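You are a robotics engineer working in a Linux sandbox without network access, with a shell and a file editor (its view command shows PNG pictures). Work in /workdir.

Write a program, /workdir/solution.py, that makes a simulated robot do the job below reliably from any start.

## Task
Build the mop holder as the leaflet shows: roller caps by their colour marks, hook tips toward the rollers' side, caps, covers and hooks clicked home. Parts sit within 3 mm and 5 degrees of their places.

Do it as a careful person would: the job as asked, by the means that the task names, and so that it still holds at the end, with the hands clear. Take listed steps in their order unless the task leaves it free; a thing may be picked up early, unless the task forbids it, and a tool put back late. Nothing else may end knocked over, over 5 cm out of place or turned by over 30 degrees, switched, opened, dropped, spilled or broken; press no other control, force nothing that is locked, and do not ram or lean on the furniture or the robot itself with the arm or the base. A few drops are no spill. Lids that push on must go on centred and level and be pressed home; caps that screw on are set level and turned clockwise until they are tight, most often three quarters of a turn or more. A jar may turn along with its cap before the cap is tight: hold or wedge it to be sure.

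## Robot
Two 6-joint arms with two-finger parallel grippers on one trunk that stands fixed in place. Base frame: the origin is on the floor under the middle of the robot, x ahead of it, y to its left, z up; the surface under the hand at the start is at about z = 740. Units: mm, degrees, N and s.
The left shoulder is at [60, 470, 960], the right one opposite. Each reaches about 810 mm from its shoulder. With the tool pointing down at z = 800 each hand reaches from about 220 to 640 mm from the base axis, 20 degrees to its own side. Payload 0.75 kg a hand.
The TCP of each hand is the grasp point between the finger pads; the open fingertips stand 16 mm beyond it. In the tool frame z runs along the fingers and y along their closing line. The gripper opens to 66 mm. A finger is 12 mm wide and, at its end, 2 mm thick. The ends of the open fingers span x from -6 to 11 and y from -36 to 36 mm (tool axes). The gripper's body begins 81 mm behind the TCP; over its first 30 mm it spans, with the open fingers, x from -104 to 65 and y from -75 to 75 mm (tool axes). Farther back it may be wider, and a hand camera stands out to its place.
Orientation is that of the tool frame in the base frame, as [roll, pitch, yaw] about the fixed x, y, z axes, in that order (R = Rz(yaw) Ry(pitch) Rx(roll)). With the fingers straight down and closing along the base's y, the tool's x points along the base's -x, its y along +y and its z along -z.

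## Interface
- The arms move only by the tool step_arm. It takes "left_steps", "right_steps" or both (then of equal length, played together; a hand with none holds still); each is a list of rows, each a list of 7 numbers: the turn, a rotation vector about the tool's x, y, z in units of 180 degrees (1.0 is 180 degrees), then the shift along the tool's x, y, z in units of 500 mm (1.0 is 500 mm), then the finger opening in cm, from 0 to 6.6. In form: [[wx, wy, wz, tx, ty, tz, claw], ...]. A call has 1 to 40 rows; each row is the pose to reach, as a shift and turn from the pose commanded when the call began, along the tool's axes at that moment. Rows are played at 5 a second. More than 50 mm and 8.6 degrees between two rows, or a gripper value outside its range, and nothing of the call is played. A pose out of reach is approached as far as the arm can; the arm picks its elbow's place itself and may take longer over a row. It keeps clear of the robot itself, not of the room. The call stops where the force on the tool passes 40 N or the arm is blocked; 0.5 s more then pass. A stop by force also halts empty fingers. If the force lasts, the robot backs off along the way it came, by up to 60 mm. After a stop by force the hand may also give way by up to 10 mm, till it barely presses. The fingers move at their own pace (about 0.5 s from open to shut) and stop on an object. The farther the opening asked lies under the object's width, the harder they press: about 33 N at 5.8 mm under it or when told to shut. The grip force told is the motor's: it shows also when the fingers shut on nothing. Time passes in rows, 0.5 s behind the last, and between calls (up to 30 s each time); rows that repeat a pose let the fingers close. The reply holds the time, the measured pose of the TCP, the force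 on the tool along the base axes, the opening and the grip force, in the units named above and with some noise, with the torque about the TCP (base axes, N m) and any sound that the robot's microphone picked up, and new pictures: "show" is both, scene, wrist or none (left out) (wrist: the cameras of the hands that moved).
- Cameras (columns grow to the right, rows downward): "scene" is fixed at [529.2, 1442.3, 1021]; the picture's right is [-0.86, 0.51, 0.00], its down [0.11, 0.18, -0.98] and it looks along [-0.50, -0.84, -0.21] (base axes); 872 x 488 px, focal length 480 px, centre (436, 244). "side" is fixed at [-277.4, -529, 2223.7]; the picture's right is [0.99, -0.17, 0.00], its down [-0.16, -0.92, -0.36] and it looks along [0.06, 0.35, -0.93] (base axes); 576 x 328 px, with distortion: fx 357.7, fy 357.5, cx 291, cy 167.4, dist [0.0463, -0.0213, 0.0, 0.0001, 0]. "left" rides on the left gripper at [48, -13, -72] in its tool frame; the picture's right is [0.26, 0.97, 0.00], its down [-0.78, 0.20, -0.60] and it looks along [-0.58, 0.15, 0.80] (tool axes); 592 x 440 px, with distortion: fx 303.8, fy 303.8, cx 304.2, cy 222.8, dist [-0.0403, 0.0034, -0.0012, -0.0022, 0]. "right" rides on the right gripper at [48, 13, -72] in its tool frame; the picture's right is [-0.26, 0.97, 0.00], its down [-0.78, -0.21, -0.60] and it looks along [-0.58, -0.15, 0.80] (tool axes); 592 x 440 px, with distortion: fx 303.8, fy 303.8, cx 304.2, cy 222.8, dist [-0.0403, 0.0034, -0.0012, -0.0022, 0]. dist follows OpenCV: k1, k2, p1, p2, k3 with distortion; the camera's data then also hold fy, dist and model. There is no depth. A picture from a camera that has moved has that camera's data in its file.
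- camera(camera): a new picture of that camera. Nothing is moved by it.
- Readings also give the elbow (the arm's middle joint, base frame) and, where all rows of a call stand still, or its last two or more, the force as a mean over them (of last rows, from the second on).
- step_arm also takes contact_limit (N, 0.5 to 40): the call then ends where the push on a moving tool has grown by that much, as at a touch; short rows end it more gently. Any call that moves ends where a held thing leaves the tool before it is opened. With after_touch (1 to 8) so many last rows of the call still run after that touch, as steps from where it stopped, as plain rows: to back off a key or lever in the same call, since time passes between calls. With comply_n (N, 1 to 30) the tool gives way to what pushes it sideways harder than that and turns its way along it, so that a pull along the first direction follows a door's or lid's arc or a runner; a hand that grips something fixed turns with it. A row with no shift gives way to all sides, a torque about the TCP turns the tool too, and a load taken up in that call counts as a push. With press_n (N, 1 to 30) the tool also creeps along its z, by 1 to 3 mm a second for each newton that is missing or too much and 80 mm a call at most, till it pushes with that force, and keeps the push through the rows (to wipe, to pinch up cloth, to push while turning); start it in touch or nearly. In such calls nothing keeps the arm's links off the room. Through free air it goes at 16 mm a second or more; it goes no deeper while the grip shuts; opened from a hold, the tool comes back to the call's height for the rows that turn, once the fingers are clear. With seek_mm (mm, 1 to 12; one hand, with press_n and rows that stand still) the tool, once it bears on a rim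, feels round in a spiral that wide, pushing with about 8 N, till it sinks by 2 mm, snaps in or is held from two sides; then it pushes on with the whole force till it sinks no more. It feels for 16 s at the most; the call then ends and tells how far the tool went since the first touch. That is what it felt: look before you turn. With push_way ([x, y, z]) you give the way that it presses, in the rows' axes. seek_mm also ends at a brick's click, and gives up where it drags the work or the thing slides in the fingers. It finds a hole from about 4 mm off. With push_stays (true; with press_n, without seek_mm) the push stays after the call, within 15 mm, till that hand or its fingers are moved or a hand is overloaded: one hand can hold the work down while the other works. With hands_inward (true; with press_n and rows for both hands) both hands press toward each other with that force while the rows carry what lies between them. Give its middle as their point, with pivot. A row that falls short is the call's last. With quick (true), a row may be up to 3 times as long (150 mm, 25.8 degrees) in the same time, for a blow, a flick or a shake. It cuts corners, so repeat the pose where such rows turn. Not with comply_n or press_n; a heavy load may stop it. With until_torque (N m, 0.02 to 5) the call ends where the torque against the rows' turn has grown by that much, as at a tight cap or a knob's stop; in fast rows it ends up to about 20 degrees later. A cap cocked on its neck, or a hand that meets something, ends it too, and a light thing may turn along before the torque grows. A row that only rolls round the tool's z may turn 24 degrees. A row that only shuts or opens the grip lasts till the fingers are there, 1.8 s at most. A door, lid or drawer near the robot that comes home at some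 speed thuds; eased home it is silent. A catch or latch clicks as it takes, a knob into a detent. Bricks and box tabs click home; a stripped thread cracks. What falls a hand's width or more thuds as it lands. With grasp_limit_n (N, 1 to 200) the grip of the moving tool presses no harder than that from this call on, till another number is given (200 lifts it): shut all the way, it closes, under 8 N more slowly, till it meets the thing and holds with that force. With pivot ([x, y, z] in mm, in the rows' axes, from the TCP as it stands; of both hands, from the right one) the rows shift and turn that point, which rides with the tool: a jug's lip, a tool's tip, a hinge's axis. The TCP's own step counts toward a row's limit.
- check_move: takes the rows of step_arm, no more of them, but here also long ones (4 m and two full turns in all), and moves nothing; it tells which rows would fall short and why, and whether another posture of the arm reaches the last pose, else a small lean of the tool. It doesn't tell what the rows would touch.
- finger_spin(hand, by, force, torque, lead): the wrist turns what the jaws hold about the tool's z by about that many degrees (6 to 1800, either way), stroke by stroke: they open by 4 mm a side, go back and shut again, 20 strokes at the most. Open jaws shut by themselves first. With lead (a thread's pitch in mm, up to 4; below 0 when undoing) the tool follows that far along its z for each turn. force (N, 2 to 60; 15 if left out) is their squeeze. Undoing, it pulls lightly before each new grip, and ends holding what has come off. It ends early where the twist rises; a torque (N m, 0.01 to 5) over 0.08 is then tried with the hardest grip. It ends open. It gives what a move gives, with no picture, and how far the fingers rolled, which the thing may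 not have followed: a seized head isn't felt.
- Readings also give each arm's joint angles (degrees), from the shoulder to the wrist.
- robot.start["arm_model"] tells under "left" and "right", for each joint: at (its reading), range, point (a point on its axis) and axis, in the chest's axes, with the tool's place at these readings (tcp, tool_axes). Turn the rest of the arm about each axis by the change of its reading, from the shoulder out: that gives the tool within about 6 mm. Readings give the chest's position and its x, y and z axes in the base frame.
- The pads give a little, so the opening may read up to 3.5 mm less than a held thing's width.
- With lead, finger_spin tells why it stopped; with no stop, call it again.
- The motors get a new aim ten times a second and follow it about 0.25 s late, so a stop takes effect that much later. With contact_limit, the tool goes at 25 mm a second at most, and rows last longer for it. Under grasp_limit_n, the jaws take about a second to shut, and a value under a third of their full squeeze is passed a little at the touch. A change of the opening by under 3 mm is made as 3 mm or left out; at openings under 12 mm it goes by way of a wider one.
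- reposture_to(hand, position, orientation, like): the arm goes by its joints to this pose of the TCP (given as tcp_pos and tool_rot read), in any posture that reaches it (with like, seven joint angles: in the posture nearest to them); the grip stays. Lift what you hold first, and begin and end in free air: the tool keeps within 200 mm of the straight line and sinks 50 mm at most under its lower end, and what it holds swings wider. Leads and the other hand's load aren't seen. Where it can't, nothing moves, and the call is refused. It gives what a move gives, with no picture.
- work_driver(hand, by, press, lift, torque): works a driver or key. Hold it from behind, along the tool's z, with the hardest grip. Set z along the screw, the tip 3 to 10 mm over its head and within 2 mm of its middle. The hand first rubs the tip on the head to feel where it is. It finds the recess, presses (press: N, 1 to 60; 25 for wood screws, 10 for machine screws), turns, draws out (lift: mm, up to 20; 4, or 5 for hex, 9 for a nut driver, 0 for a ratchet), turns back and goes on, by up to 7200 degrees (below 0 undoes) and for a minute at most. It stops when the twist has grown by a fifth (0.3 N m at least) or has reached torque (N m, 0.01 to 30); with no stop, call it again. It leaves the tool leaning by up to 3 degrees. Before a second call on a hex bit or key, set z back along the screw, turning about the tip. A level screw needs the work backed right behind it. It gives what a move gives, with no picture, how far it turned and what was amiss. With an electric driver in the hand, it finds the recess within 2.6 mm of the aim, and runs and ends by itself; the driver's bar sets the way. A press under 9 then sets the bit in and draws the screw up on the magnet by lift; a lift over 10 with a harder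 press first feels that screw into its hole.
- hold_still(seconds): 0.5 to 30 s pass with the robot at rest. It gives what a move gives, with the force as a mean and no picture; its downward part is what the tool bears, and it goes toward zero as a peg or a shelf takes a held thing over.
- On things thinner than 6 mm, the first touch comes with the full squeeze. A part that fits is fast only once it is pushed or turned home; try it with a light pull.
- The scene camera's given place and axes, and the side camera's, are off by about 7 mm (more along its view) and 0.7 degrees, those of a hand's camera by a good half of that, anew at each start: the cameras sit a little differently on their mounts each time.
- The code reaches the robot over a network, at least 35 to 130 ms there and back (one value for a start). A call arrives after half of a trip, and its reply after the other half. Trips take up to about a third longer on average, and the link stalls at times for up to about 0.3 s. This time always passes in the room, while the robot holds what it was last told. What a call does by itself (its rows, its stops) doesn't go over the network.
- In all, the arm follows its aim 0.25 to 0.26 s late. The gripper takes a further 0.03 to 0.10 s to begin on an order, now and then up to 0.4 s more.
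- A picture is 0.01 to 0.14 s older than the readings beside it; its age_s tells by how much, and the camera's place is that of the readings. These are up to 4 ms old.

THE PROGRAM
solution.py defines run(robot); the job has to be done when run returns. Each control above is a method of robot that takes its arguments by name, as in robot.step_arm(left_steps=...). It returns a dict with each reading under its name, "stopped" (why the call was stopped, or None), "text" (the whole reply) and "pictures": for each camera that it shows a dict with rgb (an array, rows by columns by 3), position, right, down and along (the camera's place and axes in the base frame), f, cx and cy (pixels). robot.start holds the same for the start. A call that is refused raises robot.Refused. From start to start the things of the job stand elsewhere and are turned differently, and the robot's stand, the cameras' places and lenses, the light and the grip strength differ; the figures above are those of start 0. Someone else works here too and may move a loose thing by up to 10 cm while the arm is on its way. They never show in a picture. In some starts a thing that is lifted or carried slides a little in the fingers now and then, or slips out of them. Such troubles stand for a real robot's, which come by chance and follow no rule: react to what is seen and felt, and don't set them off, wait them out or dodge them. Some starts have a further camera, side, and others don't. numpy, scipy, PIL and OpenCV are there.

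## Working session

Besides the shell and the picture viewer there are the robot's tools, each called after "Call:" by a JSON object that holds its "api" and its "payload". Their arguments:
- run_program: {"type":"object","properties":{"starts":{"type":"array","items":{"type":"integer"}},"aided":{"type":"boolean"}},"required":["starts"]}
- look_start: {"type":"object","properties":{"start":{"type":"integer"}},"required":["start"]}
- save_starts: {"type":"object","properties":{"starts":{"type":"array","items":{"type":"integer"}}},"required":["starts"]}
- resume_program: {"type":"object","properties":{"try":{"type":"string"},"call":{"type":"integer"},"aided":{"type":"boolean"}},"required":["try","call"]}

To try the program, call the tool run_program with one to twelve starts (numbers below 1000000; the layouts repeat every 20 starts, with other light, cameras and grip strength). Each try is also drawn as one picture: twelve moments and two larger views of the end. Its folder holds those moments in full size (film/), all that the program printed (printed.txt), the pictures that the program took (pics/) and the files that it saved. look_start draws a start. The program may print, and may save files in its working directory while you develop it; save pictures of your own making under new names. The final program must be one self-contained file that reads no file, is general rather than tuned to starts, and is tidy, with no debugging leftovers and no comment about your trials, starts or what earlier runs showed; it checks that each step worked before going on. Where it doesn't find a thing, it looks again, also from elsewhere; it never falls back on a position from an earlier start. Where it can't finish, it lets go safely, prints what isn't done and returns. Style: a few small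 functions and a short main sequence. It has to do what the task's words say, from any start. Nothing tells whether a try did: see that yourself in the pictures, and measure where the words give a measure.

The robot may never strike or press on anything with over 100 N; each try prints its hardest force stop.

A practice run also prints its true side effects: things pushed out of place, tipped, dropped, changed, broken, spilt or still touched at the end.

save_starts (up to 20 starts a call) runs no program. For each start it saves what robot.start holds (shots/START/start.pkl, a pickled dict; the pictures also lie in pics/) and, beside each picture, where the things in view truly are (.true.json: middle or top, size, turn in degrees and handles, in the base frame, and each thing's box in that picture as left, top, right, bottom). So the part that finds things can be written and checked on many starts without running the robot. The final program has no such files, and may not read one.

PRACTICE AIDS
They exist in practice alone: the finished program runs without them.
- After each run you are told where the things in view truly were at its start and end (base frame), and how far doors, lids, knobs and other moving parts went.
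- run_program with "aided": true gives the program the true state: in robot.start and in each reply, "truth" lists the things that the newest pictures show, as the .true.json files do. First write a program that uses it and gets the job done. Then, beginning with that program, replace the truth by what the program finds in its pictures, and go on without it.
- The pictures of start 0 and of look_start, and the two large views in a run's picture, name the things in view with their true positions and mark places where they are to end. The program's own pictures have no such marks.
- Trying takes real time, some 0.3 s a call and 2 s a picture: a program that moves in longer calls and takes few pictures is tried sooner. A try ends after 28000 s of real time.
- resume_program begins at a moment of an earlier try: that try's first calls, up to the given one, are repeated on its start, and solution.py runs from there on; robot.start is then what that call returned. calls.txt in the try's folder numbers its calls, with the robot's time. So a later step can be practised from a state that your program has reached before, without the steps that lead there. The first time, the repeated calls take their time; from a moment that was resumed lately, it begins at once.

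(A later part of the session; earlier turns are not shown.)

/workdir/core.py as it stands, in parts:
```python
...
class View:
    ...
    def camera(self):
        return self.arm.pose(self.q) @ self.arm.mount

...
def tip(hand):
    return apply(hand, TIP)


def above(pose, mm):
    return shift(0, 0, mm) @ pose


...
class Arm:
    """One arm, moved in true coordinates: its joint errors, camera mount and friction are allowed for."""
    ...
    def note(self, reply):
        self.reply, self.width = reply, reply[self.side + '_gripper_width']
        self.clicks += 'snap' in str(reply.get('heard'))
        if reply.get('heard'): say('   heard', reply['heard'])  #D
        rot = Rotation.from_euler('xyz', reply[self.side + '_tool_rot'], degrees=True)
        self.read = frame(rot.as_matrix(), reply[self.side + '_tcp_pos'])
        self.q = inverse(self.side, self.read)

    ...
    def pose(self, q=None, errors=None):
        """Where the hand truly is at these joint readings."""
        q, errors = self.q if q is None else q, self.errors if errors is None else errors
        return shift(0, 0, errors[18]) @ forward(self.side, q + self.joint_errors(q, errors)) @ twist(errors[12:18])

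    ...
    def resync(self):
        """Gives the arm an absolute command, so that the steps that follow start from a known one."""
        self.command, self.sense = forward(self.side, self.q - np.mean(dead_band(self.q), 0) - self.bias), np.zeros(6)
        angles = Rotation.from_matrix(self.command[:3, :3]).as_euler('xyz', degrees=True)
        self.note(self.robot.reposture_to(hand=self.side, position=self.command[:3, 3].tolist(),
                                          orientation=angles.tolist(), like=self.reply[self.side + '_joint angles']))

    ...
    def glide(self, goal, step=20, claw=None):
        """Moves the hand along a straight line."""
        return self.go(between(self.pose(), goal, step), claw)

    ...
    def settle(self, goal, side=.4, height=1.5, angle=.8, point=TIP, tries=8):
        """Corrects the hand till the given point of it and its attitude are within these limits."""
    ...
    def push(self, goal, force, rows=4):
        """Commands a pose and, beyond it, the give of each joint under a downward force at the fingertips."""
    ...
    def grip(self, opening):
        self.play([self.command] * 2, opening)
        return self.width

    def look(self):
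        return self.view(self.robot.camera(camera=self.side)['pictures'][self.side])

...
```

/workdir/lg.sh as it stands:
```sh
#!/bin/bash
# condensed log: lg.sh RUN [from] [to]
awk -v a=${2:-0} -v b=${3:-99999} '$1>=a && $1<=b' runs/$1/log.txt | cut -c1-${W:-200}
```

View /workdir/v/b.png

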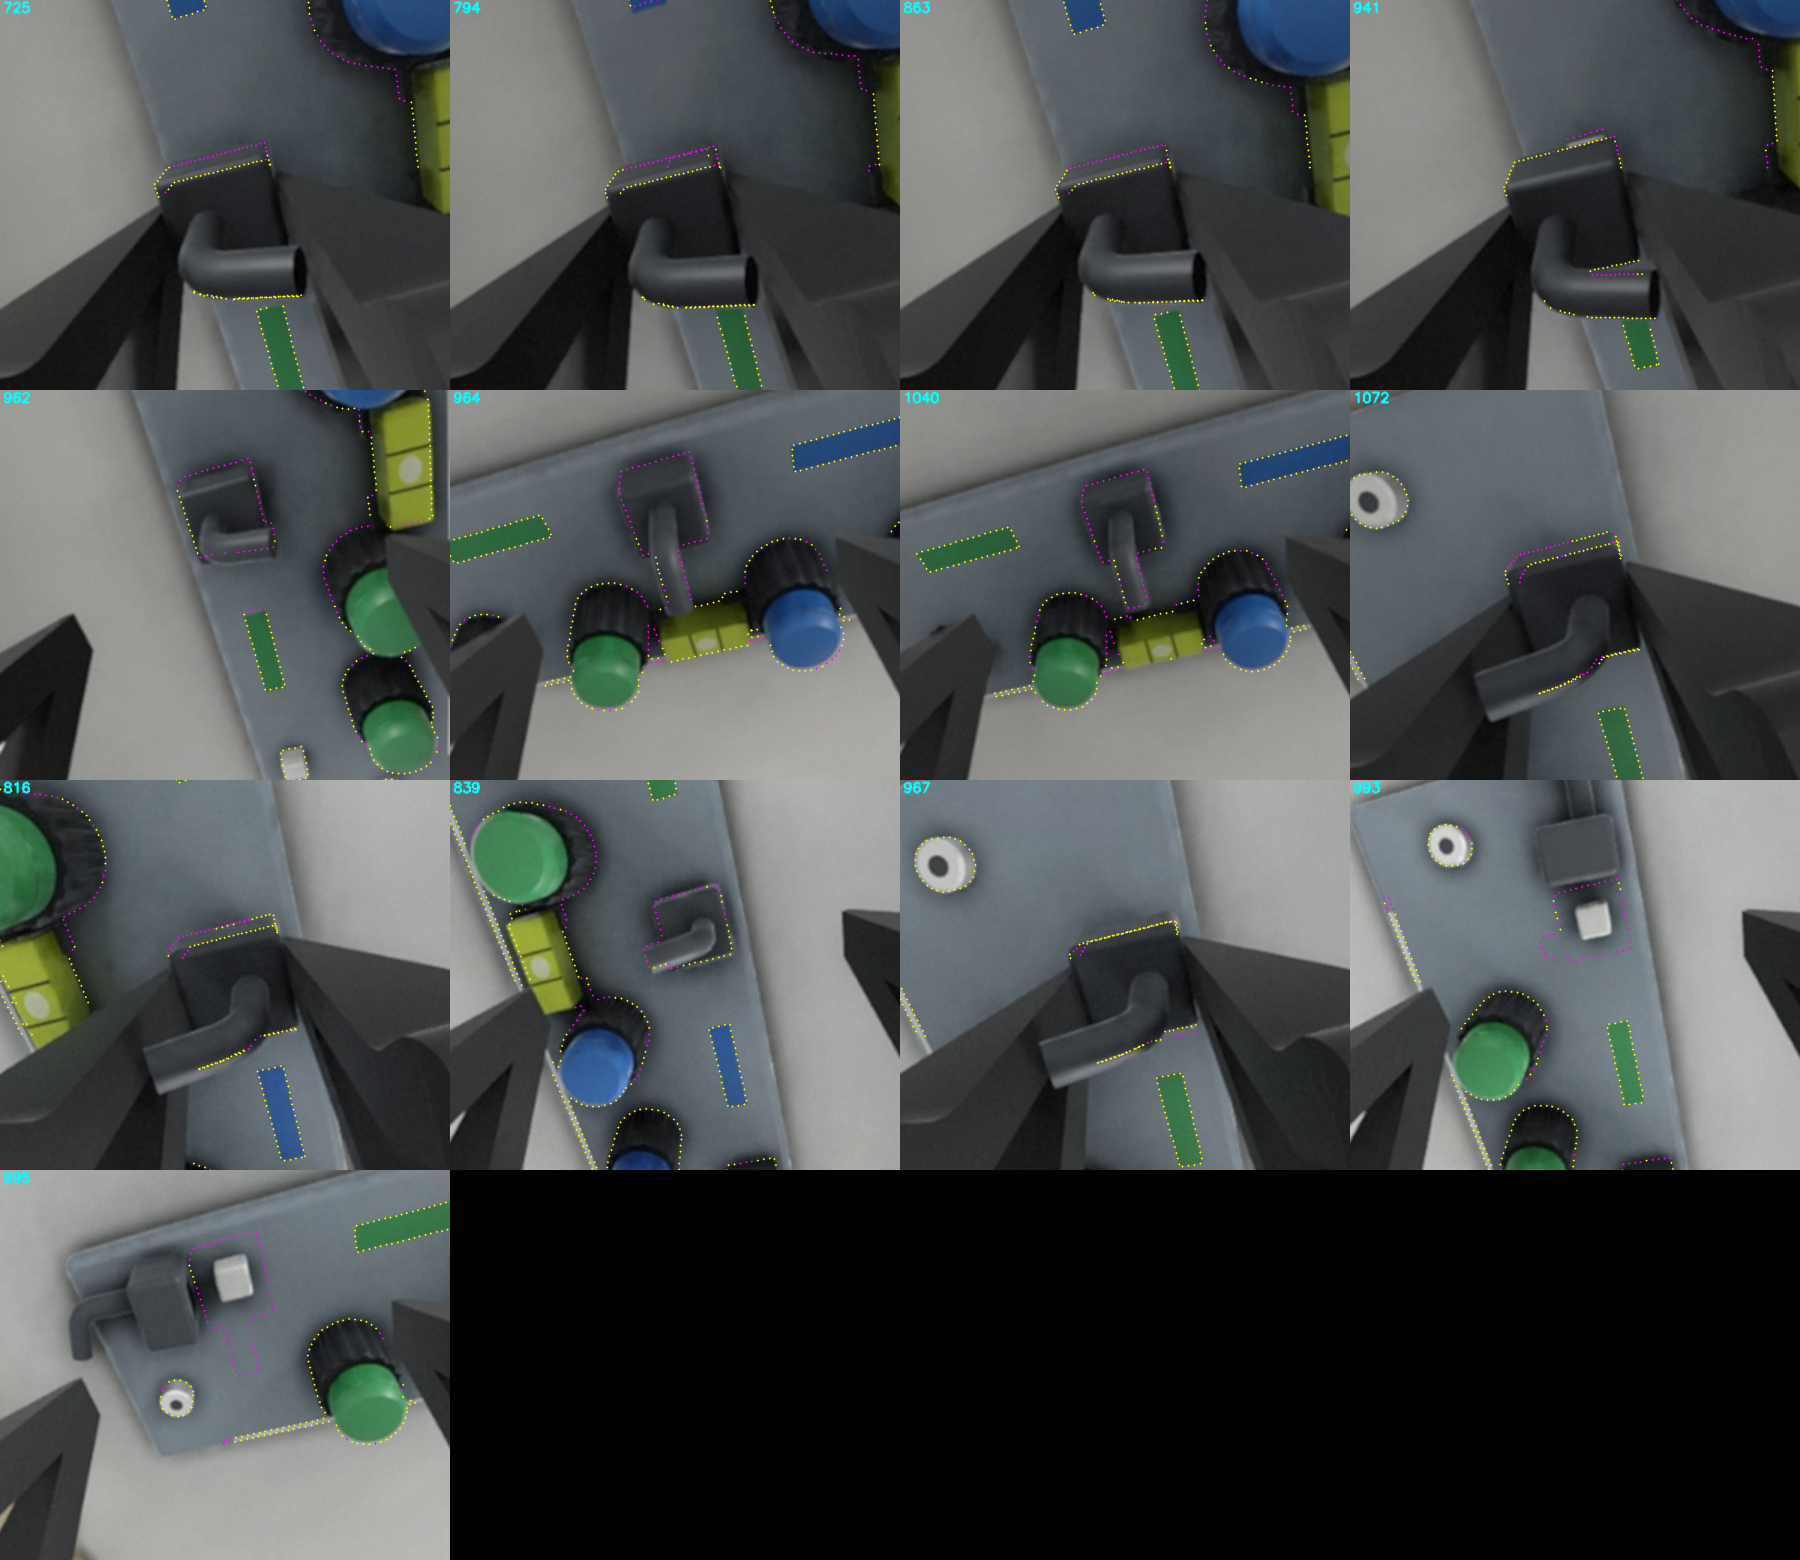

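```bash
cd /workdir && for r in 018_start1 018_start2 018_start3 018_start11 019_start11; do echo "=== $r"; L=$(grep -n "hook \[" runs/$r/log.txt | head -1 | cut -d: -f1); tail -n +$L runs/$r/log.txt | cut -c1-150 | grep "FINAL\|push\|heard\|RESULT\|STOPPED\|PRESS" | cut -c1-140 | head -50; done
```

```text
=== 018_start1
 489 hook [-172.5  -28. ] left cost 9.2 from [436.3  -0.1 740.6] to [333.4 208.1 752. ] FINAL lean 19.9 20.0 yaw -31.0 90.0 t 1.0
 514    heard snap
 515       push 4 [0.6 0.3 0.3] [0.8, -2.4, 14.6]
 516       push 9 [0.6 0.3 0.2] [2.1, -2.7, 16.8]
 517       push 14 [0.6 0.2 0. ] [3.0, -3.1, 22.3]
 518       push 19 [ 0.6  0.3 -0.1] [3.4, -5.4, 28.5]
 519       push 24 [ 0.5  0.2 -0.3] [0.6, -1.7, 32.7]
 524    RESULT hook - -0.3 92 0.87 [-0.  -0.   0.1 -0.   0.2 -0.3]
 524 hook [-57.5 -28. ] right cost 14.8 from [ 336.7 -285.8  744.5] to [334.6  93.6 752. ] FINAL lean 25.0 25.0 yaw 99.7 90.3 t 0.6
 549       push 4 [ 0.3 -0.   1.6] [-1.7, -2.4, 9.0]
 550       push 9 [0.1 0.1 1.5] [2.1, 3.5, 17.5]
 551    heard snap
 551       push 14 [-0.1 -0.8  0.8] [3.9, 8.0, 16.5]
 556 hook [ 57.5 -28. ] right cost 3.1 from [ 338.2 -366.7  744.3] to [334.4 -22.3 752. ] FINAL lean 0.0 0.0 yaw -7.5 0.2 t 0.5
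=== 018_start2
 537 hook [-172.5  -28. ] left cost 1.7 from [297.2  -2.4 740.3] to [345.9  98.4 752. ] FINAL lean 0.0 0.0 yaw -64.3 -89.4 t 1.2
 557       push 4 [-1.   1.1  4.4] [-1.0, 1.2, 1.7]
 558       push 9 [-2.3  2.6  1.3] [1.6, -1.0, 12.5]
 559       push 14 [-1.9  2.5  1.1] [-0.2, -0.3, 21.9]
 560       push 19 [-1.7  2.3  0.9] [-1.0, -0.9, 26.4]
 561    heard snap
 561       push 24 [-1.8  2.4  0.2] [1.5, -2.2, 30.2]
 566    RESULT hook clicked 0.2 34 0.42 [ 0.   0.   0.5 -0.  -0.   0. ]
 618 hook [-57.5 -28. ] right cost 3.0 from [ 476.8 -250.1  740.9] to [346.6 -14.8 752. ] FINAL lean 5.1 5.0 yaw 22.3 0.6 t 0.1
 639       push 4 [0.9 1.4 1.4] [1.9, 3.3, 12.8]
 640    heard snap
 640       push 9 [0.3 0.9 0.2] [3.8, 6.3, 16.5]
 645    RESULT hook clicked 0.2 21 0.24 [  0.2  -0.3 -12.9   0.    0.   -0.1]
 645 hook [ 57.5 -28. ] right cost 1.6 from [ 468.7 -298.8  739.5] to [ 347.6 -129.6  752. ] FINAL lean -9.7 -10.0 yaw 30.1 0.5 t 0.2
 664       push 4 [-0.3 -0.8 -0.9] [1.1, 0.1, 9.5]
 665       push 9 [-0.3 -0.7 -1.2] [3.0, 2.9, 18.2]
 666       push 14 [-0.4 -0.8 -1.2] [1.1, 1.5, 21.0]
 667    heard snap
 667       push 19 [-0.2 -0.9 -2. ] [3.1, 3.4, 24.1]
 672    RESULT hook clicked -2.0 45 0.56 [-0.1  0.5  1.   0.   0.   0.1]
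 672 hook [172.5 -28. ] right cost 1.4 from [ 400.8 -394.1  744.3] to [ 344.7 -245.   752. ] FINAL lean -10.0 -10.0 yaw 31.5 0.1 t 0.1
 694       push 4 [-0.7 -0.2 -0.5] [0.9, -0.8, 8.0]
 695    heard snap
 695       push 9 [-0.4 -0.6 -1.6] [1.6, 1.6, 14.6]
 700    RESULT hook clicked -1.6 53 0.66 [ 0.   0.4 -0.3  0.   0.  -0.3]
 700 cover [-205.   12.] right cost 23.4 from [ 518.2 -430.3  744. ] to [384.2 132.1 752. ] FINAL lean 30.0 30.0 yaw 75.0 59.7 t 0.2
 724       push 4 [-0.3 -0.1  1.2] [-3.9, -5.0, 9.1]
 725    heard snap
 725       push 9 [-0.5 -0.3  0. ] [4.5, 10.7, 16.7]
 730    RESULT cover clicked 0.0 68 0.93 [ 0.2  0.1  0.4 -0.   0.   0. ]
 730 cover [205.  12.] right cost 0.3 from [ 457.  -407.4  743.9] to [ 378.4 -277.9  752. ] FINAL lean 0.1 0.0 yaw 15.0 29.2 t 0.1
=== 018_start3
 616 hook [-172.5  -28. ] right cost 1.0 from [ 466.1 -308.7  740.7] to [ 400.4 -252.   752. ] FINAL lean -5.1 -5.0 yaw 27.0 1.1 t 1.2
 618 hook [-172.5  -28. ] right cost 2.1 from [ 466.8 -311.6  739.9] to [ 400.4 -252.   752. ] FINAL lean -5.0 -5.0 yaw 40.0 91.1 t 1.2
 620 hook [-172.5  -28. ] right cost 1.0 from [ 466.8 -310.9  739.5] to [ 400.4 -252.   752. ] FINAL lean -5.0 -5.0 yaw 25.8 1.1 t 1.2
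 637       push 4 [-0.4 -0.5  7.7] [-0.7, -0.9, 11.2]
 638       push 9 [-0.4 -0.5  7.6] [3.5, 1.0, 18.5]
 639       push 14 [-0.4 -0.6  7.6] [2.0, 2.0, 21.4]
 640       push 19 [-0.6 -0.4  7.3] [5.4, 2.4, 26.8]
 641       push 24 [-1.5 -0.4  6.1] [2.9, 2.9, 27.8]
 646    RESULT hook - 6.1 19 0.32 [ 0.  -0.3  8.5  0.  -0.   0.1]
 666 hook [-57.5 -28. ] right cost 1.9 from [ 464.6 -307.   739.4] to [ 398.3 -137.6  752. ] FINAL lean -10.0 -10.0 yaw -2.5 1.3 t 0.8
=== 018_start11
 504 hook [-172.5  -28. ] left cost 1.5 from [263.1   1.8 739.8] to [309.8 168.8 752. ] FINAL lean 0.3 0.0 yaw -60.3 -90.9 t 0.8
 530       push 4 [ 0.2 -0.3  1.1] [2.9, -2.8, 12.4]
 531    heard snap
 531       push 9 [-0.4  0.8  0.1] [1.4, -2.0, 14.5]
 536    RESULT hook clicked 0.1 56 0.65 [ 0.1 -0.1  0.1  0.1  0.1  0. ]
 555 hook [-57.5 -28. ] left cost 1.4 from [264.2  -5.9 740.3] to [308.3  55.5 752. ] FINAL lean -0.2 0.0 yaw -61.1 -91.0 t 0.5
 578       push 4 [ 1.1 -0.8  1. ] [-0.5, 0.5, 10.7]
 579    heard snap
 579       push 9 [ 0.8 -0.4 -0.2] [-0.3, 0.8, 12.3]
 584    RESULT hook clicked -0.2 40 0.46 [ 0.   0.2  0.4  0.   0.  -0.1]
 584 hook [ 57.5 -28. ] right cost 2.0 from [ 297.2 -412.3  744.2] to [306.9 -60.1 752. ] FINAL lean -10.2 -10.0 yaw -10.0 -1.0 t 0.4
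 606       push 4 [-0.7 -0.9  9. ] [-0.2, -1.7, 10.4]
 607       push 9 [-0.7 -0.9  9. ] [1.3, 0.1, 17.9]
 608       push 14 [-0.7 -1.   8.9] [2.7, 2.0, 23.3]
 609       push 19 [-0.8 -1.   8.3] [2.1, 3.2, 24.0]
 610       push 24 [-1.  -1.   7.9] [0.9, 1.7, 26.9]
 615    RESULT hook - 7.9 0 0.00 [-0.   0.  -0.1 -0.  -0.   0. ]
 646 hook [172.5 -28. ] right cost 1.6 from [ 403.4 -339.8  744.5] to [ 304.7 -175.1  752. ] FINAL lean -9.8 -10.0 yaw 31.0 -1.1 t 0.1
 666       push 4 [-0.4 -0.1 -0.7] [1.5, -0.6, 12.2]
 667    heard snap
 667       push 9 [-0.6 -0.5 -1.8] [1.9, 1.7, 19.2]
 672    RESULT hook clicked -1.8 63 0.77 [ 0.1  0.3  0.1  0.  -0.   0.1]
 687 cover [-205.   12.] left cost 0.2 from [259.1  -2.6 740.5] to [351.2 201.9 752. ] FINAL lean -0.0 0.0 yaw -75.0 -46.5 t 0.4
 709       push 4 [-1.9  1.9  3.3] [1.6, -2.1, 1.9]
 710       push 9 [-3.1  2.6  0.9] [1.1, 0.7, 16.0]
 711    heard snap
 711       push 14 [-2.9  2.6 -0.1] [1.8, -1.0, 22.6]
 716    RESULT cover clicked -0.1 58 0.88 [-0.2 -0.2  0.5  0.1 -0.   0. ]
 716 cover [205.  12.] right cost 0.3 from [ 418.3 -413.8  744. ] to [ 340.1 -206.6  752. ] FINAL lean 0.0 0.0 yaw -0.0 43.8 t 0.1
 737       push 4 [0.5 0.5 0.9] [0.4, 0.1, 9.9]
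 738    heard snap
 738       push 9 [0.4 0.2 0.2] [2.9, 1.3, 18.1]
 743    RESULT cover clicked 0.2 65 0.96 [-0.  -0.1  0.2  0.  -0.  -0. ]
=== 019_start11
 619 hook [-172.5  -28. ] left cost 2.2 from [261.6 -13.5 739.5] to [317.5 161.8 752. ] FINAL lean 4.9 5.0 yaw -58.7 -91.4
 648       push 6 [-0.  -0.  -0.2] [-0.1, 0.8, 10.8]
 649    heard snap
 649       push 11 [ 0.2  0.5 -1.4] [2.5, -3.5, 15.6]
 655    RESULT hook ok
 682 hook [-57.5 -28. ] left cost 1.4 from [258.5  -5.7 740.2] to [315.2  46.8 752. ] FINAL lean 0.0 0.0 yaw -61.7 -91.4
 711       push 6 [ 0.1 -0.2 -0.3] [0.6, -1.0, 14.3]
 712    heard snap
 712       push 11 [-0.3  0.2 -1.2] [3.6, -5.2, 16.9]
 718    RESULT hook ok
 785 hook [ 57.5 -28. ] right cost 10.2 from [262.5   2.  740.3] to [312.1 -68.  752. ] FINAL lean 15.0 15.0 yaw 62.6 -91.4
 808    heard snap
 808       push 6 [ 0.1 -0.2 -1.1] [1.1, 3.1, 13.1]
 814    RESULT hook ok
```

```bash
cd /workdir && sed -n '795,810p' runs/019_start3/calls.txt | cut -c1-140; cp solution.py /tmp/solution_019.py; mkdir -p bak && cp core.py find.py job.py bak/ && cat > solution.py <<'E'
import numpy as np
def show(r,tag):
    print(tag, r.get('heard'), r['right_tcp_pos'] if 'right_tcp_pos' in r else None)
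    for t in r.get('truth') or []:
        print('   ', str(t)[:230])
def run(robot):
    show(robot.start,'start')
    r=robot.camera(camera='right'); show(r,'cam')
E
```

```text
795 1044.5 s step_arm
796 1046.0 s step_arm
797 1047.6 s step_arm
798 1049.2 s step_arm
799 1050.8 s step_arm
800 1052.4 s step_arm
801 1054.0 s step_arm
802 1055.1 s step_arm
803 1057.1 s step_arm
804 1058.3 s step_arm
805 1058.4 s camera
806 1063.2 s step_arm
807 1063.3 s camera
808 1064.7 s step_arm
809 1066.5 s step_arm
810 1067.2 s step_arm
```

Call:
{"api": "resume_program", "payload": {"try": "019_start3", "call": 799, "aided": true}}

```text
start 3: the program ran to its end; ended at 1051 s after 1 calls; force stops 0; side effects: rack hook is still touched; picture: runs/020_start3/film.png
truly, at the start (base frame, mm): mop holder plate middle [491.0, -85.0, 763.0], turned 65.0 degrees; rubber roller middle [333.0, 314.0, 756.0], turned 91.0 degrees; rubber roller middle [334.0, 264.0, 756.0], turned 91.0 degrees; rubber roller middle [312.0, 207.0, 756.0], turned 156.0 degrees; rubber roller middle [421.0, 320.0, 756.0], turned 64.0 degrees; rubber roller middle [394.0, 264.0, 756.0], turned 91.0 degrees; rubber roller middle [430.0, 213.0, 756.0], turned -13.0 degrees; spirit level middle [539.0, -507.0, 751.0], turned 179.0 degrees; red roller cap middle [575.0, 329.0, 752.0], turned 44.0 degrees; red roller cap middle [501.0, 327.0, 752.0], turned -108.0 degrees; blue roller cap middle [573.0, 217.0, 752.0], turned 85.0 degrees; blue roller cap middle [474.0, 215.0, 752.0], turned 91.0 degrees; green roller cap middle [562.0, 264.0, 752.0], turned -114.0 degrees; green roller cap middle [474.0, 265.0, 752.0], turned 91.0 degrees; cloth hook middle [372.0, -371.0, 755.0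], turned 81.0 degrees; cloth hook middle [380.0, -472.0, 755.0], turned -18.0 degrees
truly, at the end (base frame, mm): mop holder plate middle [378.0, -76.0, 763.0], turned 91.0 degrees; rubber roller middle [362.0, 64.0, 764.0], turned 77.0 degrees; rubber roller middle [366.0, -51.0, 764.0], turned -29.0 degrees; rubber roller middle [363.0, 14.0, 764.0], turned 82.0 degrees; rubber roller middle [366.0, -101.0, 764.0], turned -70.0 degrees; rubber roller middle [368.0, -216.0, 764.0], turned 32.0 degrees; rubber roller middle [367.0, -167.0, 764.0], turned -58.0 degrees; spirit level middle [352.0, -19.0, 759.0], turned -89.0 degrees; red roller cap middle [367.0, -166.0, 784.0], turned 30.0 degrees; red roller cap middle [368.0, -216.0, 784.0], turned -106.0 degrees; blue roller cap middle [366.0, -101.0, 784.0], turned -18.0 degrees; blue roller cap middle [365.0, -51.0, 784.0], turned 17.0 degrees; green roller cap middle [363.0, 64.0, 784.0], turned -143.0 degrees; green roller cap middle [364.0, 14.0, 784.0], turned 61.0 degrees; cloth hook middle [372.0, -372.0, 755.0], turned 83.0 degrees; cloth hook middle [408.0, -248.0, 774.0], turned 91.0 degrees
    {'name': 'cloth hook', 'centre': [408.0, -248.0, 774.0], 'size': [22.0, 24.0, 44.0], 'yaw': 91.0, 'tilt': 0, 'foot_top_z': [752.0, 796.0]}
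cam None None
    {'name': 'mop holder plate', 'centre': [378.0, -76.0, 763.0], 'size': [450.0, 90.0, 46.0], 'yaw': 91.0, 'tilt': 0, 'foot_top_z': [740.0, 785.0]}
    {'name': 'rubber roller', 'centre': [362.0, 64.0, 764.0], 'size': [28.0, 28.0, 24.0], 'yaw': 77.0, 'tilt': 0, 'foot_top_z': [752.0, 776.0]}
    {'name': 'rubber roller', 'centre': [366.0, -51.0, 764.0], 'size': [28.0, 28.0, 24.0], 'yaw': -29.0, 'tilt': 0, 'foot_top_z': [752.0, 776.0]}
    {'name': 'rubber roller', 'centre': [363.0, 14.0, 764.0], 'size': [28.0, 28.0, 24.0], 'yaw': 82.0, 'tilt': 0, 'foot_top_z': [752.0, 776.0]}
    {'name': 'rubber roller', 'centre': [366.0, -101.0, 764.0], 'size': [28.0, 28.0, 24.0], 'yaw': -70.0, 'tilt': 0, 'foot_top_z': [752.0, 776.0]}
    {'name': 'rubber roller', 'centre': [368.0, -216.0, 764.0], 'size': [28.0, 28.0, 24.0], 'yaw': 32.0, 'tilt': 0, 'foot_top_z': [752.0, 776.0]}
    {'name': 'rubber roller', 'centre': [367.0, -167.0, 764.0], 'size': [28.0, 28.0, 24.0], 'yaw': -58.0, 'tilt': 0, 'foot_top_z': [752.0, 776.0]}
    {'name': 'spirit level', 'centre': [352.0, -19.0, 759.0], 'size': [32.0, 12.0, 15.0], 'yaw': -89.0, 'tilt': 0, 'foot_top_z': [752.0, 767.0]}
    {'name': 'red roller cap', 'centre': [367.0, -166.0, 784.0], 'size': [22.0, 22.0, 16.0], 'yaw': 30.0, 'tilt': 0, 'foot_top_z': [777.0, 792.0]}
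    {'name': 'red roller cap', 'centre': [368.0, -216.0, 784.0], 'size': [22.0, 22.0, 16.0], 'yaw': -106.0, 'tilt': 0, 'foot_top_z': [777.0, 792.0]}
    {'name': 'blue roller cap', 'centre': [366.0, -101.0, 784.0], 'size': [22.0, 22.0, 16.0], 'yaw': -18.0, 'tilt': 0, 'foot_top_z': [777.0, 792.0]}
    {'name': 'blue roller cap', 'centre': [365.0, -51.0, 784.0], 'size': [22.0, 22.0, 16.0], 'yaw': 17.0, 'tilt': 0, 'foot_top_z': [777.0, 792.0]}
    {'name': 'green roller cap', 'centre': [363.0, 64.0, 784.0], 'size': [22.0, 22.0, 16.0], 'yaw': -143.0, 'tilt': 0, 'foot_top_z': [777.0, 792.0]}
    {'name': 'green roller cap', 'centre': [364.0, 14.0, 784.0], 'size': [22.0, 22.0, 16.0], 'yaw': 61.0, 'tilt': 0, 'foot_top_z': [777.0, 792.0]}
    {'name': 'cloth hook', 'centre': [372.0, -372.0, 755.0], 'size': [22.0, 24.0, 44.0], 'yaw': 83.0, 'tilt': 90, 'foot_top_z': [744.0, 766.0]}
    {'name': 'cloth hook', 'centre': [408.0, -248.0, 774.0], 'size': [22.0, 24.0, 44.0], 'yaw': 91.0, 'tilt': 0, 'foot_top_z': [752.0, 796.0]}
```

```bash
cd /workdir && cat > solution.py <<'E'
import numpy as np
from scipy.spatial.transform import Rotation as Ro
def show(r,tag):
    print(tag, r.get('heard'), r['right_tcp_pos'], r['right_force'], r['right_gripper_width'], r['stopped'])
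def run(robot):
    r=robot.start; show(r,'start')
    for k in range(7):
        R=Ro.from_euler('xyz',r['right_tool_rot'],degrees=True).as_matrix()
        d=R.T@np.array([0,0,7.])
        r=robot.step_arm(right_steps=[[0,0,0,*(d/500),0]]*3); show(r,'up')
    r=robot.camera(camera='right')
    print([t for t in r['truth'] if 'plate' in t['name']])
E
```

```text
(no output)
```

Call:
{"api": "resume_program", "payload": {"try": "019_start3", "call": 799, "aided": true}}

```text
start 3: the program ran to its end; ended at 1059 s after 8 calls; force stops 0; side effects: rack hook is still touched; picture: runs/021_start3/film.png
truly, at the start (base frame, mm): mop holder plate middle [491.0, -85.0, 763.0], turned 65.0 degrees; rubber roller middle [333.0, 314.0, 756.0], turned 91.0 degrees; rubber roller middle [334.0, 264.0, 756.0], turned 91.0 degrees; rubber roller middle [312.0, 207.0, 756.0], turned 156.0 degrees; rubber roller middle [421.0, 320.0, 756.0], turned 64.0 degrees; rubber roller middle [394.0, 264.0, 756.0], turned 91.0 degrees; rubber roller middle [430.0, 213.0, 756.0], turned -13.0 degrees; spirit level middle [539.0, -507.0, 751.0], turned 179.0 degrees; red roller cap middle [575.0, 329.0, 752.0], turned 44.0 degrees; red roller cap middle [501.0, 327.0, 752.0], turned -108.0 degrees; blue roller cap middle [573.0, 217.0, 752.0], turned 85.0 degrees; blue roller cap middle [474.0, 215.0, 752.0], turned 91.0 degrees; green roller cap middle [562.0, 264.0, 752.0], turned -114.0 degrees; green roller cap middle [474.0, 265.0, 752.0], turned 91.0 degrees; cloth hook middle [372.0, -371.0, 755.0], turned 81.0 degrees; cloth hook middle [380.0, -472.0, 755.0], turned -18.0 degrees
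truly, at the end (base frame, mm): mop holder plate middle [365.0, -92.0, 763.0], turned 91.0 degrees; rubber roller middle [350.0, 47.0, 764.0], turned 77.0 degrees; rubber roller middle [353.0, -68.0, 764.0], turned -29.0 degrees; rubber roller middle [351.0, -3.0, 764.0], turned 82.0 degrees; rubber roller middle [353.0, -117.0, 764.0], turned -71.0 degrees; rubber roller middle [355.0, -233.0, 764.0], turned 32.0 degrees; rubber roller middle [355.0, -183.0, 764.0], turned -58.0 degrees; spirit level middle [340.0, -36.0, 759.0], turned -89.0 degrees; red roller cap middle [355.0, -183.0, 784.0], turned 30.0 degrees; red roller cap middle [356.0, -233.0, 784.0], turned -107.0 degrees; blue roller cap middle [353.0, -118.0, 784.0], turned -18.0 degrees; blue roller cap middle [352.0, -68.0, 784.0], turned 17.0 degrees; green roller cap middle [350.0, 47.0, 784.0], turned -143.0 degrees; green roller cap middle [351.0, -3.0, 784.0], turned 61.0 degrees; cloth hook middle [372.0, -372.0, 755.0], turned 83.0 degrees; cloth hook middle [395.0, -264.0, 774.0], turned 91.0 degrees
start None [403.6, -19.9, 778.5] [-0.7, 0.7, 24.4] 21.3 None
up None [403.0, -21.0, 778.4] [6.3, 7.7, 23.6] 21.3 None
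up None [402.0, -22.4, 778.4] [5.7, 7.8, 17.2] 21.3 None
up None [399.9, -25.3, 778.7] [5.9, 6.9, 14.3] 21.3 None
up None [398.1, -27.7, 778.5] [3.4, 5.2, 10.6] 21.3 None
up None [396.1, -30.2, 778.9] [5.8, 6.6, 9.2] 21.3 None
up None [394.6, -32.4, 779.1] [6.0, 6.0, 5.2] 21.3 None
up None [392.4, -34.7, 779.4] [5.2, 6.3, 3.8] 21.3 None
[{'name': 'mop holder plate', 'centre': [365.0, -92.0, 763.0], 'size': [450.0, 90.0, 46.0], 'yaw': 91.0, 'tilt': 0, 'foot_top_z': [740.0, 785.0]}]
```

```bash
cd /workdir && cat > /tmp/exp_head.py <<'E'
def lite(robot, side):
    robot = Rec(robot)
    robot.start = dict(robot.start, pictures=robot.camera(camera=side)['pictures'])
    arm = Arm(robot, side); arm.claw = 0
    arm.resync()
    return robot, arm
def show(arm, tag):
    print(tag, arm.reply.get('heard'), tip(arm.pose()).round(1), arm.reply[arm.side+'_force'], arm.width)
E
cat core.py /tmp/exp_head.py > solution.py; cat >> solution.py <<'E'
def run(robot):
    robot, arm = lite(robot, 'right')
    show(arm, 'start')
    p = arm.pose()
    for k in range(1, 6):
        arm.glide(above(p, 3*k), 2); show(arm, 'up')
    r=robot.camera(camera='right')
    print([t for t in r['truth'] if 'plate' in t['name']])
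E
```

```text
(no output)
```

Call:
{"api": "resume_program", "payload": {"try": "019_start3", "call": 799, "aided": true}}

```text
start 3: the program ran to its end; ended at 1057 s after 8 calls; force stops 0; side effects: rack hook is still touched; picture: runs/022_start3/film.png
truly, at the start (base frame, mm): mop holder plate middle [491.0, -85.0, 763.0], turned 65.0 degrees; rubber roller middle [333.0, 314.0, 756.0], turned 91.0 degrees; rubber roller middle [334.0, 264.0, 756.0], turned 91.0 degrees; rubber roller middle [312.0, 207.0, 756.0], turned 156.0 degrees; rubber roller middle [421.0, 320.0, 756.0], turned 64.0 degrees; rubber roller middle [394.0, 264.0, 756.0], turned 91.0 degrees; rubber roller middle [430.0, 213.0, 756.0], turned -13.0 degrees; spirit level middle [539.0, -507.0, 751.0], turned 179.0 degrees; red roller cap middle [575.0, 329.0, 752.0], turned 44.0 degrees; red roller cap middle [501.0, 327.0, 752.0], turned -108.0 degrees; blue roller cap middle [573.0, 217.0, 752.0], turned 85.0 degrees; blue roller cap middle [474.0, 215.0, 752.0], turned 91.0 degrees; green roller cap middle [562.0, 264.0, 752.0], turned -114.0 degrees; green roller cap middle [474.0, 265.0, 752.0], turned 91.0 degrees; cloth hook middle [372.0, -371.0, 755.0], turned 81.0 degrees; cloth hook middle [380.0, -472.0, 755.0], turned -18.0 degrees
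truly, at the end (base frame, mm): mop holder plate middle [377.0, -76.0, 763.0], turned 91.0 degrees; rubber roller middle [362.0, 63.0, 764.0], turned 77.0 degrees; rubber roller middle [365.0, -52.0, 764.0], turned -29.0 degrees; rubber roller middle [363.0, 13.0, 764.0], turned 83.0 degrees; rubber roller middle [366.0, -102.0, 764.0], turned -70.0 degrees; rubber roller middle [368.0, -217.0, 764.0], turned 32.0 degrees; rubber roller middle [367.0, -167.0, 764.0], turned -58.0 degrees; spirit level middle [352.0, -20.0, 759.0], turned -89.0 degrees; red roller cap middle [367.0, -167.0, 784.0], turned 30.0 degrees; red roller cap middle [368.0, -217.0, 784.0], turned -106.0 degrees; blue roller cap middle [366.0, -102.0, 784.0], turned -18.0 degrees; blue roller cap middle [365.0, -52.0, 784.0], turned 17.0 degrees; green roller cap middle [362.0, 63.0, 784.0], turned -143.0 degrees; green roller cap middle [363.0, 13.0, 784.0], turned 61.0 degrees; cloth hook middle [372.0, -372.0, 755.0], turned 83.0 degrees; cloth hook middle [408.0, -248.0, 774.0], turned 91.0 degrees
start None [403.5 -18.8 761.5] [3.1, 2.8, 3.6] 21.3
up None [403.3 -19.3 764.5] [0.2, 0.3, -4.0] 21.3
up None [403.2 -19.3 766.3] [0.3, -0.2, -2.6] 21.3
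up None [403.4 -19.3 769.1] [4.3, 6.1, -2.6] 21.3
up None [402.5 -19.9 770.9] [-1.0, -0.1, -2.5] 21.3
up None [402.9 -19.7 774.6] [0.3, 0.1, -2.5] 21.3
[{'name': 'mop holder plate', 'centre': [377.0, -76.0, 763.0], 'size': [450.0, 90.0, 46.0], 'yaw': 91.0, 'tilt': 0, 'foot_top_z': [740.0, 785.0]}]
```

```bash
cd /workdir && cat core.py /tmp/exp_head.py > solution.py; cat >> solution.py <<'E'
def run(robot):
    robot, arm = lite(robot, 'right')
    show(arm, 'start')
    p = arm.pose()
    for f in (10,16,20,22,24,26,28,30):
        ok=arm.push(p, f); show(arm, 'push %d'%f)
        if arm.clicks or not ok: break
    arm.push(p,0); show(arm,'rest')
    r=robot.camera(camera='right')
    print([t for t in r['truth'] if 'plate' in t['name']])
E
```

```text
(no output)
```

Call:
{"api": "resume_program", "payload": {"try": "019_start3", "call": 799, "aided": true}}

```text
start 3: the program ran to its end; ended at 1060 s after 8 calls; force stops 0; side effects: rack hook is still touched; picture: runs/023_start3/film.png
truly, at the start (base frame, mm): mop holder plate middle [491.0, -85.0, 763.0], turned 65.0 degrees; rubber roller middle [333.0, 314.0, 756.0], turned 91.0 degrees; rubber roller middle [334.0, 264.0, 756.0], turned 91.0 degrees; rubber roller middle [312.0, 207.0, 756.0], turned 156.0 degrees; rubber roller middle [421.0, 320.0, 756.0], turned 64.0 degrees; rubber roller middle [394.0, 264.0, 756.0], turned 91.0 degrees; rubber roller middle [430.0, 213.0, 756.0], turned -13.0 degrees; spirit level middle [539.0, -507.0, 751.0], turned 179.0 degrees; red roller cap middle [575.0, 329.0, 752.0], turned 44.0 degrees; red roller cap middle [501.0, 327.0, 752.0], turned -108.0 degrees; blue roller cap middle [573.0, 217.0, 752.0], turned 85.0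 degrees; blue roller cap middle [474.0, 215.0, 752.0], turned 91.0 degrees; green roller cap middle [562.0, 264.0, 752.0], turned -114.0 degrees; green roller cap middle [474.0, 265.0, 752.0], turned 91.0 degrees; cloth hook middle [372.0, -371.0, 755.0], turned 81.0 degrees; cloth hook middle [380.0, -472.0, 755.0], turned -18.0 degrees
truly, at the end (base frame, mm): mop holder plate middle [376.0, -78.0, 763.0], turned 91.0 degrees; rubber roller middle [361.0, 62.0, 765.0], turned 77.0 degrees; rubber roller middle [364.0, -53.0, 764.0], turned -28.0 degrees; rubber roller middle [362.0, 12.0, 764.0], turned 83.0 degrees; rubber roller middle [365.0, -103.0, 764.0], turned -70.0 degrees; rubber roller middle [368.0, -218.0, 764.0], turned 32.0 degrees; rubber roller middle [367.0, -169.0, 764.0], turned -58.0 degrees; spirit level middle [351.0, -21.0, 760.0], turned -89.0 degrees; red roller cap middle [367.0, -168.0, 785.0], turned 31.0 degrees; red roller cap middle [368.0, -218.0, 785.0], turned -106.0 degrees; blue roller cap middle [365.0, -103.0, 785.0], turned -18.0 degrees; blue roller cap middle [364.0, -53.0, 785.0], turned 17.0 degrees; green roller cap middle [361.0, 62.0, 785.0], turned -143.0 degrees; green roller cap middle [362.0, 12.0, 785.0], turned 62.0 degrees; cloth hook middle [372.0, -372.0, 755.0], turned 83.0 degrees; cloth hook middle [408.0, -250.0, 774.0], turned 92.0 degrees
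start None [403.5 -18.8 761.5] [2.5, 4.1, 3.3] 21.3
push 10 None [403.2 -18.9 761.3] [3.9, 5.2, 14.8] 21.3
push 16 None [403.1 -18.9 761.3] [4.9, 7.4, 20.7] 21.3
push 20 None [403.1 -18.9 761.1] [6.8, 7.0, 25.7] 21.3
push 22 snap [402.7 -19.5 760.1] [7.9, 8.0, 30.2] 21.3
rest None [402.1 -20.5 760.5] [-3.9, -3.3, -4.7] 21.3
[{'name': 'mop holder plate', 'centre': [376.0, -78.0, 763.0], 'size': [450.0, 90.0, 46.0], 'yaw': 91.0, 'tilt': 0, 'foot_top_z': [740.0, 786.0]}]
```

```bash
cd /workdir && ./lg.sh 019_start2 813 856 | cut -c1-130; ./lg.sh 019_start1 938 982 | cut -c1-130
```

```text
 813    pick [-0.6 -0.5  0.8] width 21.2 moved [-0.2 -3.3  0. ]
 816    in hand 1 31 0.56 [ 0.7 -0.   0.3  0.  -1.1  0. ]
 816    in hand 5 41 0.91 [-4.8  0.1  7.9  0.1 -1.5 -0.1]
 816    plate 327 0.84 [374.9 -51.  -90.4] [ 2.  -0.4  0.2]
 819       lower [-1.  -0.9 11.2] 0.0 [-3.0, -3.5, 1.3]
 820       lower [ 0.8  0.  10.4] 0.0 [-1.2, -1.4, 1.5]
 821       lower [0.4 0.6 9.9] 0.0 [0.9, 2.1, -0.2]
 822       lower [0.1 0.3 9.7] 1.1 [-2.9, -4.6, 0.5]
 823       lower [0.4 0.7 9.5] 2.2 [0.1, 0.1, 1.4]
 824       lower [-0.   0.6  9.3] 3.3 [-1.0, -0.6, 0.8]
 825       lower [-0.5 -0.4  7.6] 1.0 [-1.0, -0.6, 1.9]
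 826       lower [-1.  -0.5  4.7] 0.0 [-1.7, -0.5, 1.5]
 827       lower [1.5 0.4 2.7] 1.0 [0.1, 0.0, 2.2]
 828       lower [0.6 0.4 2. ] 3.0 [-2.9, -4.4, 4.6]
 829       lower [0.7 0.4 2. ] 5.0 [-0.6, -2.7, 8.5]
 830       push 6 [ 0.  -0.  -0.1] [2.8, 3.0, 14.0]
 831       push 11 [-0.   0.  -0.2] [-1.1, -1.9, 17.6]
 832       push 16 [ 0.  -0.5 -0.7] [4.2, 4.6, 23.2]
 833       push 20 [ 0.  -0.7 -1. ] [1.2, 1.6, 23.9]
 839    plate 524 0.83 [375.2 -51.9 -90.3] [ 0.3 -0.8  0.1]
 841    plate 308 0.76 [375.4 -51.6 -90.3] [0.2 0.3 0. ]
 844       lower [ 0.2 -1.6  2.6] 0.0 [-2.8, -3.9, 1.7]
 845       lower [-0.2  1.3  1.5] 0.1 [0.0, -1.5, 2.9]
 846       lower [-0.5  0.2  1.7] 1.7 [-3.7, -3.6, 4.2]
 847       lower [-0.3  0.3  1.6] 2.9 [-4.7, -4.8, 6.4]
 848       lower [-0.3  0.4  1.5] 4.1 [-5.4, -5.5, 8.2]
 848    PRESS HOME right 1.5
 849       push 10 [ 0.1  0.3 -1.3] [-0.6, 1.2, 13.8]
 850       push 16 [ 0.2  0.2 -1.5] [2.0, 3.4, 25.8]
 851       push 21 [ 0.2  0.2 -1.6] [4.5, 5.9, 31.3]
 852       push 25 [ 0.1  0.1 -1.6] [3.5, 4.6, 34.1]
 853       push 28 [ 0.1 -0.  -1.7] [4.3, 6.9, 39.3]
 854 STOPPED right stopped in row 3 (right hand): the force on the tool passed its limit at 42 N (the readings are from after the 
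 938    pick [ 0.9 -0.3 -0.1] width 21.4 moved [ 1.   0.6 -0.7]
 941    in hand 1 69 0.81 [ 1.1  0.1 -0.5 -0.2  1.9 -0.1]
 941    plate 108 0.69 [393.6  34.  -87.6] [2.8 1.4 0.3]
 943       lower [-0.8 -0.3 12.4] 0.0 [-2.4, -3.8, 1.7]
 944       lower [ 0.1  0.7 11.9] 0.0 [-0.8, -0.3, 1.4]
 945       lower [ 0.6 -1.5 11.9] 0.0 [-2.5, -5.0, 1.1]
 946       lower [-0.7  1.6 11.8] 0.0 [-0.9, -0.4, 1.5]
 947       lower [ 0.2  0.1 12. ] 0.2 [-1.9, 0.0, 1.4]
 948       lower [-0.2 -0.2 10.5] 0.0 [-3.4, -4.3, 1.1]
 949       lower [-0.5 -1.2  7.4] 0.0 [-3.9, -5.6, 0.9]
 950       lower [ 0.3 -0.2  7.6] 1.6 [-1.5, -2.9, 4.0]
 951       lower [ 0.4 -0.   7.6] 2.9 [-2.8, -5.4, 4.1]
 952       lower [0.4 0.1 7.7] 4.2 [-3.4, -5.8, 5.7]
 953       wiggle 0.5 [0.  1.2 4.1]
 954       lower [0.4 0.5 4. ] 2.5 [-2.7, -2.7, 1.5]
 955       lower [0.7 0.7 2.8] 3.8 [-1.9, -1.9, 2.2]
 956       push 6 [-0.3 -0.6 -2.5] [1.3, 1.1, 8.1]
 962    plate 200 0.67 [393.3  36.9 -87.6] [-0.3  2.9 -0. ]
 964    plate 332 0.72 [393.4  35.8 -87.7] [ 0.1 -1.1 -0. ]
 967       lower [ 0.3 -1.9  3.5] 0.0 [-2.4, -3.7, 2.4]
 968       lower [-1.   0.9  3.2] 0.0 [-2.4, -1.9, 2.3]
 969       lower [-0.5  0.8  3.4] 0.2 [0.5, 4.0, 2.3]
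 970       lower [-0.7 -0.8  3.5] 0.3 [-1.2, 0.7, 2.8]
 971       lower [-0.5 -0.5  3.5] 0.3 [-2.5, -0.9, 3.7]
 972       lower [-0.   0.3  3.4] 0.2 [-2.4, -3.4, 4.7]
 973       lower [0.9 1.6 3.4] 1.5 [-1.2, -0.5, 4.4]
 974       lower [0.5 0.4 3.5] 1.6 [1.0, 2.1, 2.1]
 975       lower [0.4 0.4 3.4] 2.8 [1.0, 1.7, 5.0]
 976       lower [-0.1  0.1  3.2] 3.9 [-3.8, -5.4, 3.6]
 976    PRESS HOME right 3.2
 977       push 10 [-0.6 -0.  -0.9] [0.0, 1.5, 15.7]
 978       push 16 [-0.5 -0.  -0.9] [1.7, 4.3, 26.6]
 979       push 21 [-0.6 -0.3 -0.9] [5.4, 8.4, 31.3]
 980       push 25 [-0.6 -0.4 -0.8] [1.5, 1.9, 33.3]
 981       push 28 [-0.6 -0.5 -0.8] [4.7, 6.7, 38.4]
 982 STOPPED right stopped in row 2 (right hand): the force on the tool passed its limit at 43 N (the readings are from after the 
```

```bash
cd /workdir && cat core.py /tmp/exp_head.py > solution.py; cat >> solution.py <<'E'
def run(robot):
    robot = Rec(robot)
    robot.start = dict(robot.start, pictures=robot.camera(camera='right')['pictures'])
    arm = Arm(robot, 'right'); arm.claw = 13
    arm.resync()
    show(arm, 'start'); print(arm.reply['right_tool_rot'])
    p = arm.pose()
    arm.glide(above(p, 4), 2); arm.grip(30); arm.look()
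    arm.glide(above(p, -8), 2); arm.settle(above(p, -8), 1, 1, 2, tries=3); show(arm,'down')
    arm.grip(0); show(arm,'grip'); arm.look()
    p = arm.pose()
    for k in range(1, 5):
        arm.glide(above(p, 3*k), 2); show(arm, 'up')
    r=robot.camera(camera='right')
    print([t for t in r['truth'] if 'plate' in t['name']])
E
```

```text
(no output)
```

Call:
{"api": "resume_program", "payload": {"try": "019_start2", "call": 853, "aided": true}}

```text
start 2: the program ran to its end; ended at 1191 s after 14 calls; force stops 0; side effects: rack hook is still touched; picture: runs/024_start2/film.png
truly, at the start (base frame, mm): mop holder plate middle [475.0, -92.0, 763.0], turned -78.0 degrees; rubber roller middle [316.0, 311.0, 756.0], turned -2.0 degrees; rubber roller middle [339.0, 267.0, 756.0], turned 96.0 degrees; rubber roller middle [323.0, 199.0, 756.0], turned 37.0 degrees; rubber roller middle [393.0, 323.0, 756.0], turned 96.0 degrees; rubber roller middle [398.0, 273.0, 756.0], turned 96.0 degrees; rubber roller middle [404.0, 224.0, 756.0], turned 96.0 degrees; spirit level middle [535.0, -502.0, 751.0], turned -94.0 degrees; red roller cap middle [550.0, 323.0, 752.0], turned -148.0 degrees; red roller cap middle [472.0, 332.0, 752.0], turned 96.0 degrees; blue roller cap middle [543.0, 239.0, 752.0], turned 96.0 degrees; blue roller cap middle [441.0, 243.0, 752.0], turned -2.0 degrees; green roller cap middle [580.0, 277.0, 752.0], turned 97.0 degrees; green roller cap middle [478.0, 282.0, 752.0], turned 96.0 degrees; cloth hook middle [340.0, -396.0, 755.0], turned 21.0 degrees; cloth hook middle [350.0, -453.0, 755.0], turned -149.0 degrees
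truly, at the end (base frame, mm): mop holder plate middle [377.0, -50.0, 763.0], turned -90.0 degrees; rubber roller middle [389.0, -141.0, 764.0], turned -78.0 degrees; rubber roller middle [389.0, -76.0, 764.0], turned -40.0 degrees; rubber roller middle [389.0, -191.0, 764.0], turned 22.0 degrees; rubber roller middle [389.0, -26.0, 764.0], turned -10.0 degrees; rubber roller middle [389.0, 89.0, 764.0], turned 92.0 degrees; rubber roller middle [389.0, 40.0, 764.0], turned 81.0 degrees; spirit level middle [402.0, -108.0, 759.0], turned -90.0 degrees; red roller cap middle [389.0, 40.0, 784.0], turned -180.0 degrees; red roller cap middle [389.0, 90.0, 784.0], turned 66.0 degrees; blue roller cap middle [389.0, -25.0, 784.0], turned 51.0 degrees; blue roller cap middle [389.0, -75.0, 784.0], turned -77.0 degrees; green roller cap middle [389.0, -190.0, 784.0], turned 36.0 degrees; green roller cap middle [389.0, -140.0, 784.0], turned 36.0 degrees; cloth hook middle [350.0, 122.0, 774.0], turned -90.0 degrees; cloth hook middle [348.0, -451.0, 755.0], turned -170.0 degrees
start None [ 340.8 -105.8  768.1] [0.2, 0.7, 4.5] 12.8
[178.4, 4.3, 173.5]
down None [ 340.2 -105.7  759.9] [0.1, -0.5, 2.2] 29.7
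grip None [ 340.  -105.4  759.8] [0.9, -0.4, 5.1] 21.4
up None [ 340.6 -105.   764. ] [1.7, 1.6, -4.1] 21.4
up None [ 339.9 -105.6  765. ] [3.4, 5.2, -4.0] 21.4
up None [ 340.1 -104.7  768.9] [0.3, 1.0, -3.0] 21.4
up None [ 340.2 -106.2  771.5] [0.0, -0.1, -2.8] 21.4
[{'name': 'mop holder plate', 'centre': [377.0, -50.0, 763.0], 'size': [450.0, 90.0, 46.0], 'yaw': -90.0, 'tilt': 0, 'foot_top_z': [740.0, 785.0]}]
```

```bash
cd /workdir && cat core.py /tmp/exp_head.py > solution.py; cat >> solution.py <<'E'
def run(robot):
    robot = Rec(robot)
    robot.start = dict(robot.start, pictures=robot.camera(camera='right')['pictures'])
    arm = Arm(robot, 'right'); arm.claw = 13
    arm.resync()
    p = arm.pose()
    arm.glide(above(p, 4), 2); arm.grip(30); arm.look()
    arm.glide(above(p, -8), 2); arm.settle(above(p, -8), 1, 1, 2, tries=3); show(arm,'down')
    arm.grip(0); show(arm,'grip'); arm.look()
    p = arm.pose()
    for f in (10,16,20,23,26,28,30):
        ok=arm.push(p, f); show(arm, 'push %d'%f)
        if arm.clicks or not ok: break
    print(arm.reply['text'])
    if not arm.clicks:
        p=arm.pose()
        arm.push(p, 22); show(arm,'pre')
        way = (p[:3,:3].T @ (0,0,-1.)).tolist()
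        r = robot.step_arm(right_steps=[[0]*7]*20, press_n=30, push_way=way); arm.note(r); show(arm, 'press_n'); print(r['text'])
E
```

```text
(no output)
```

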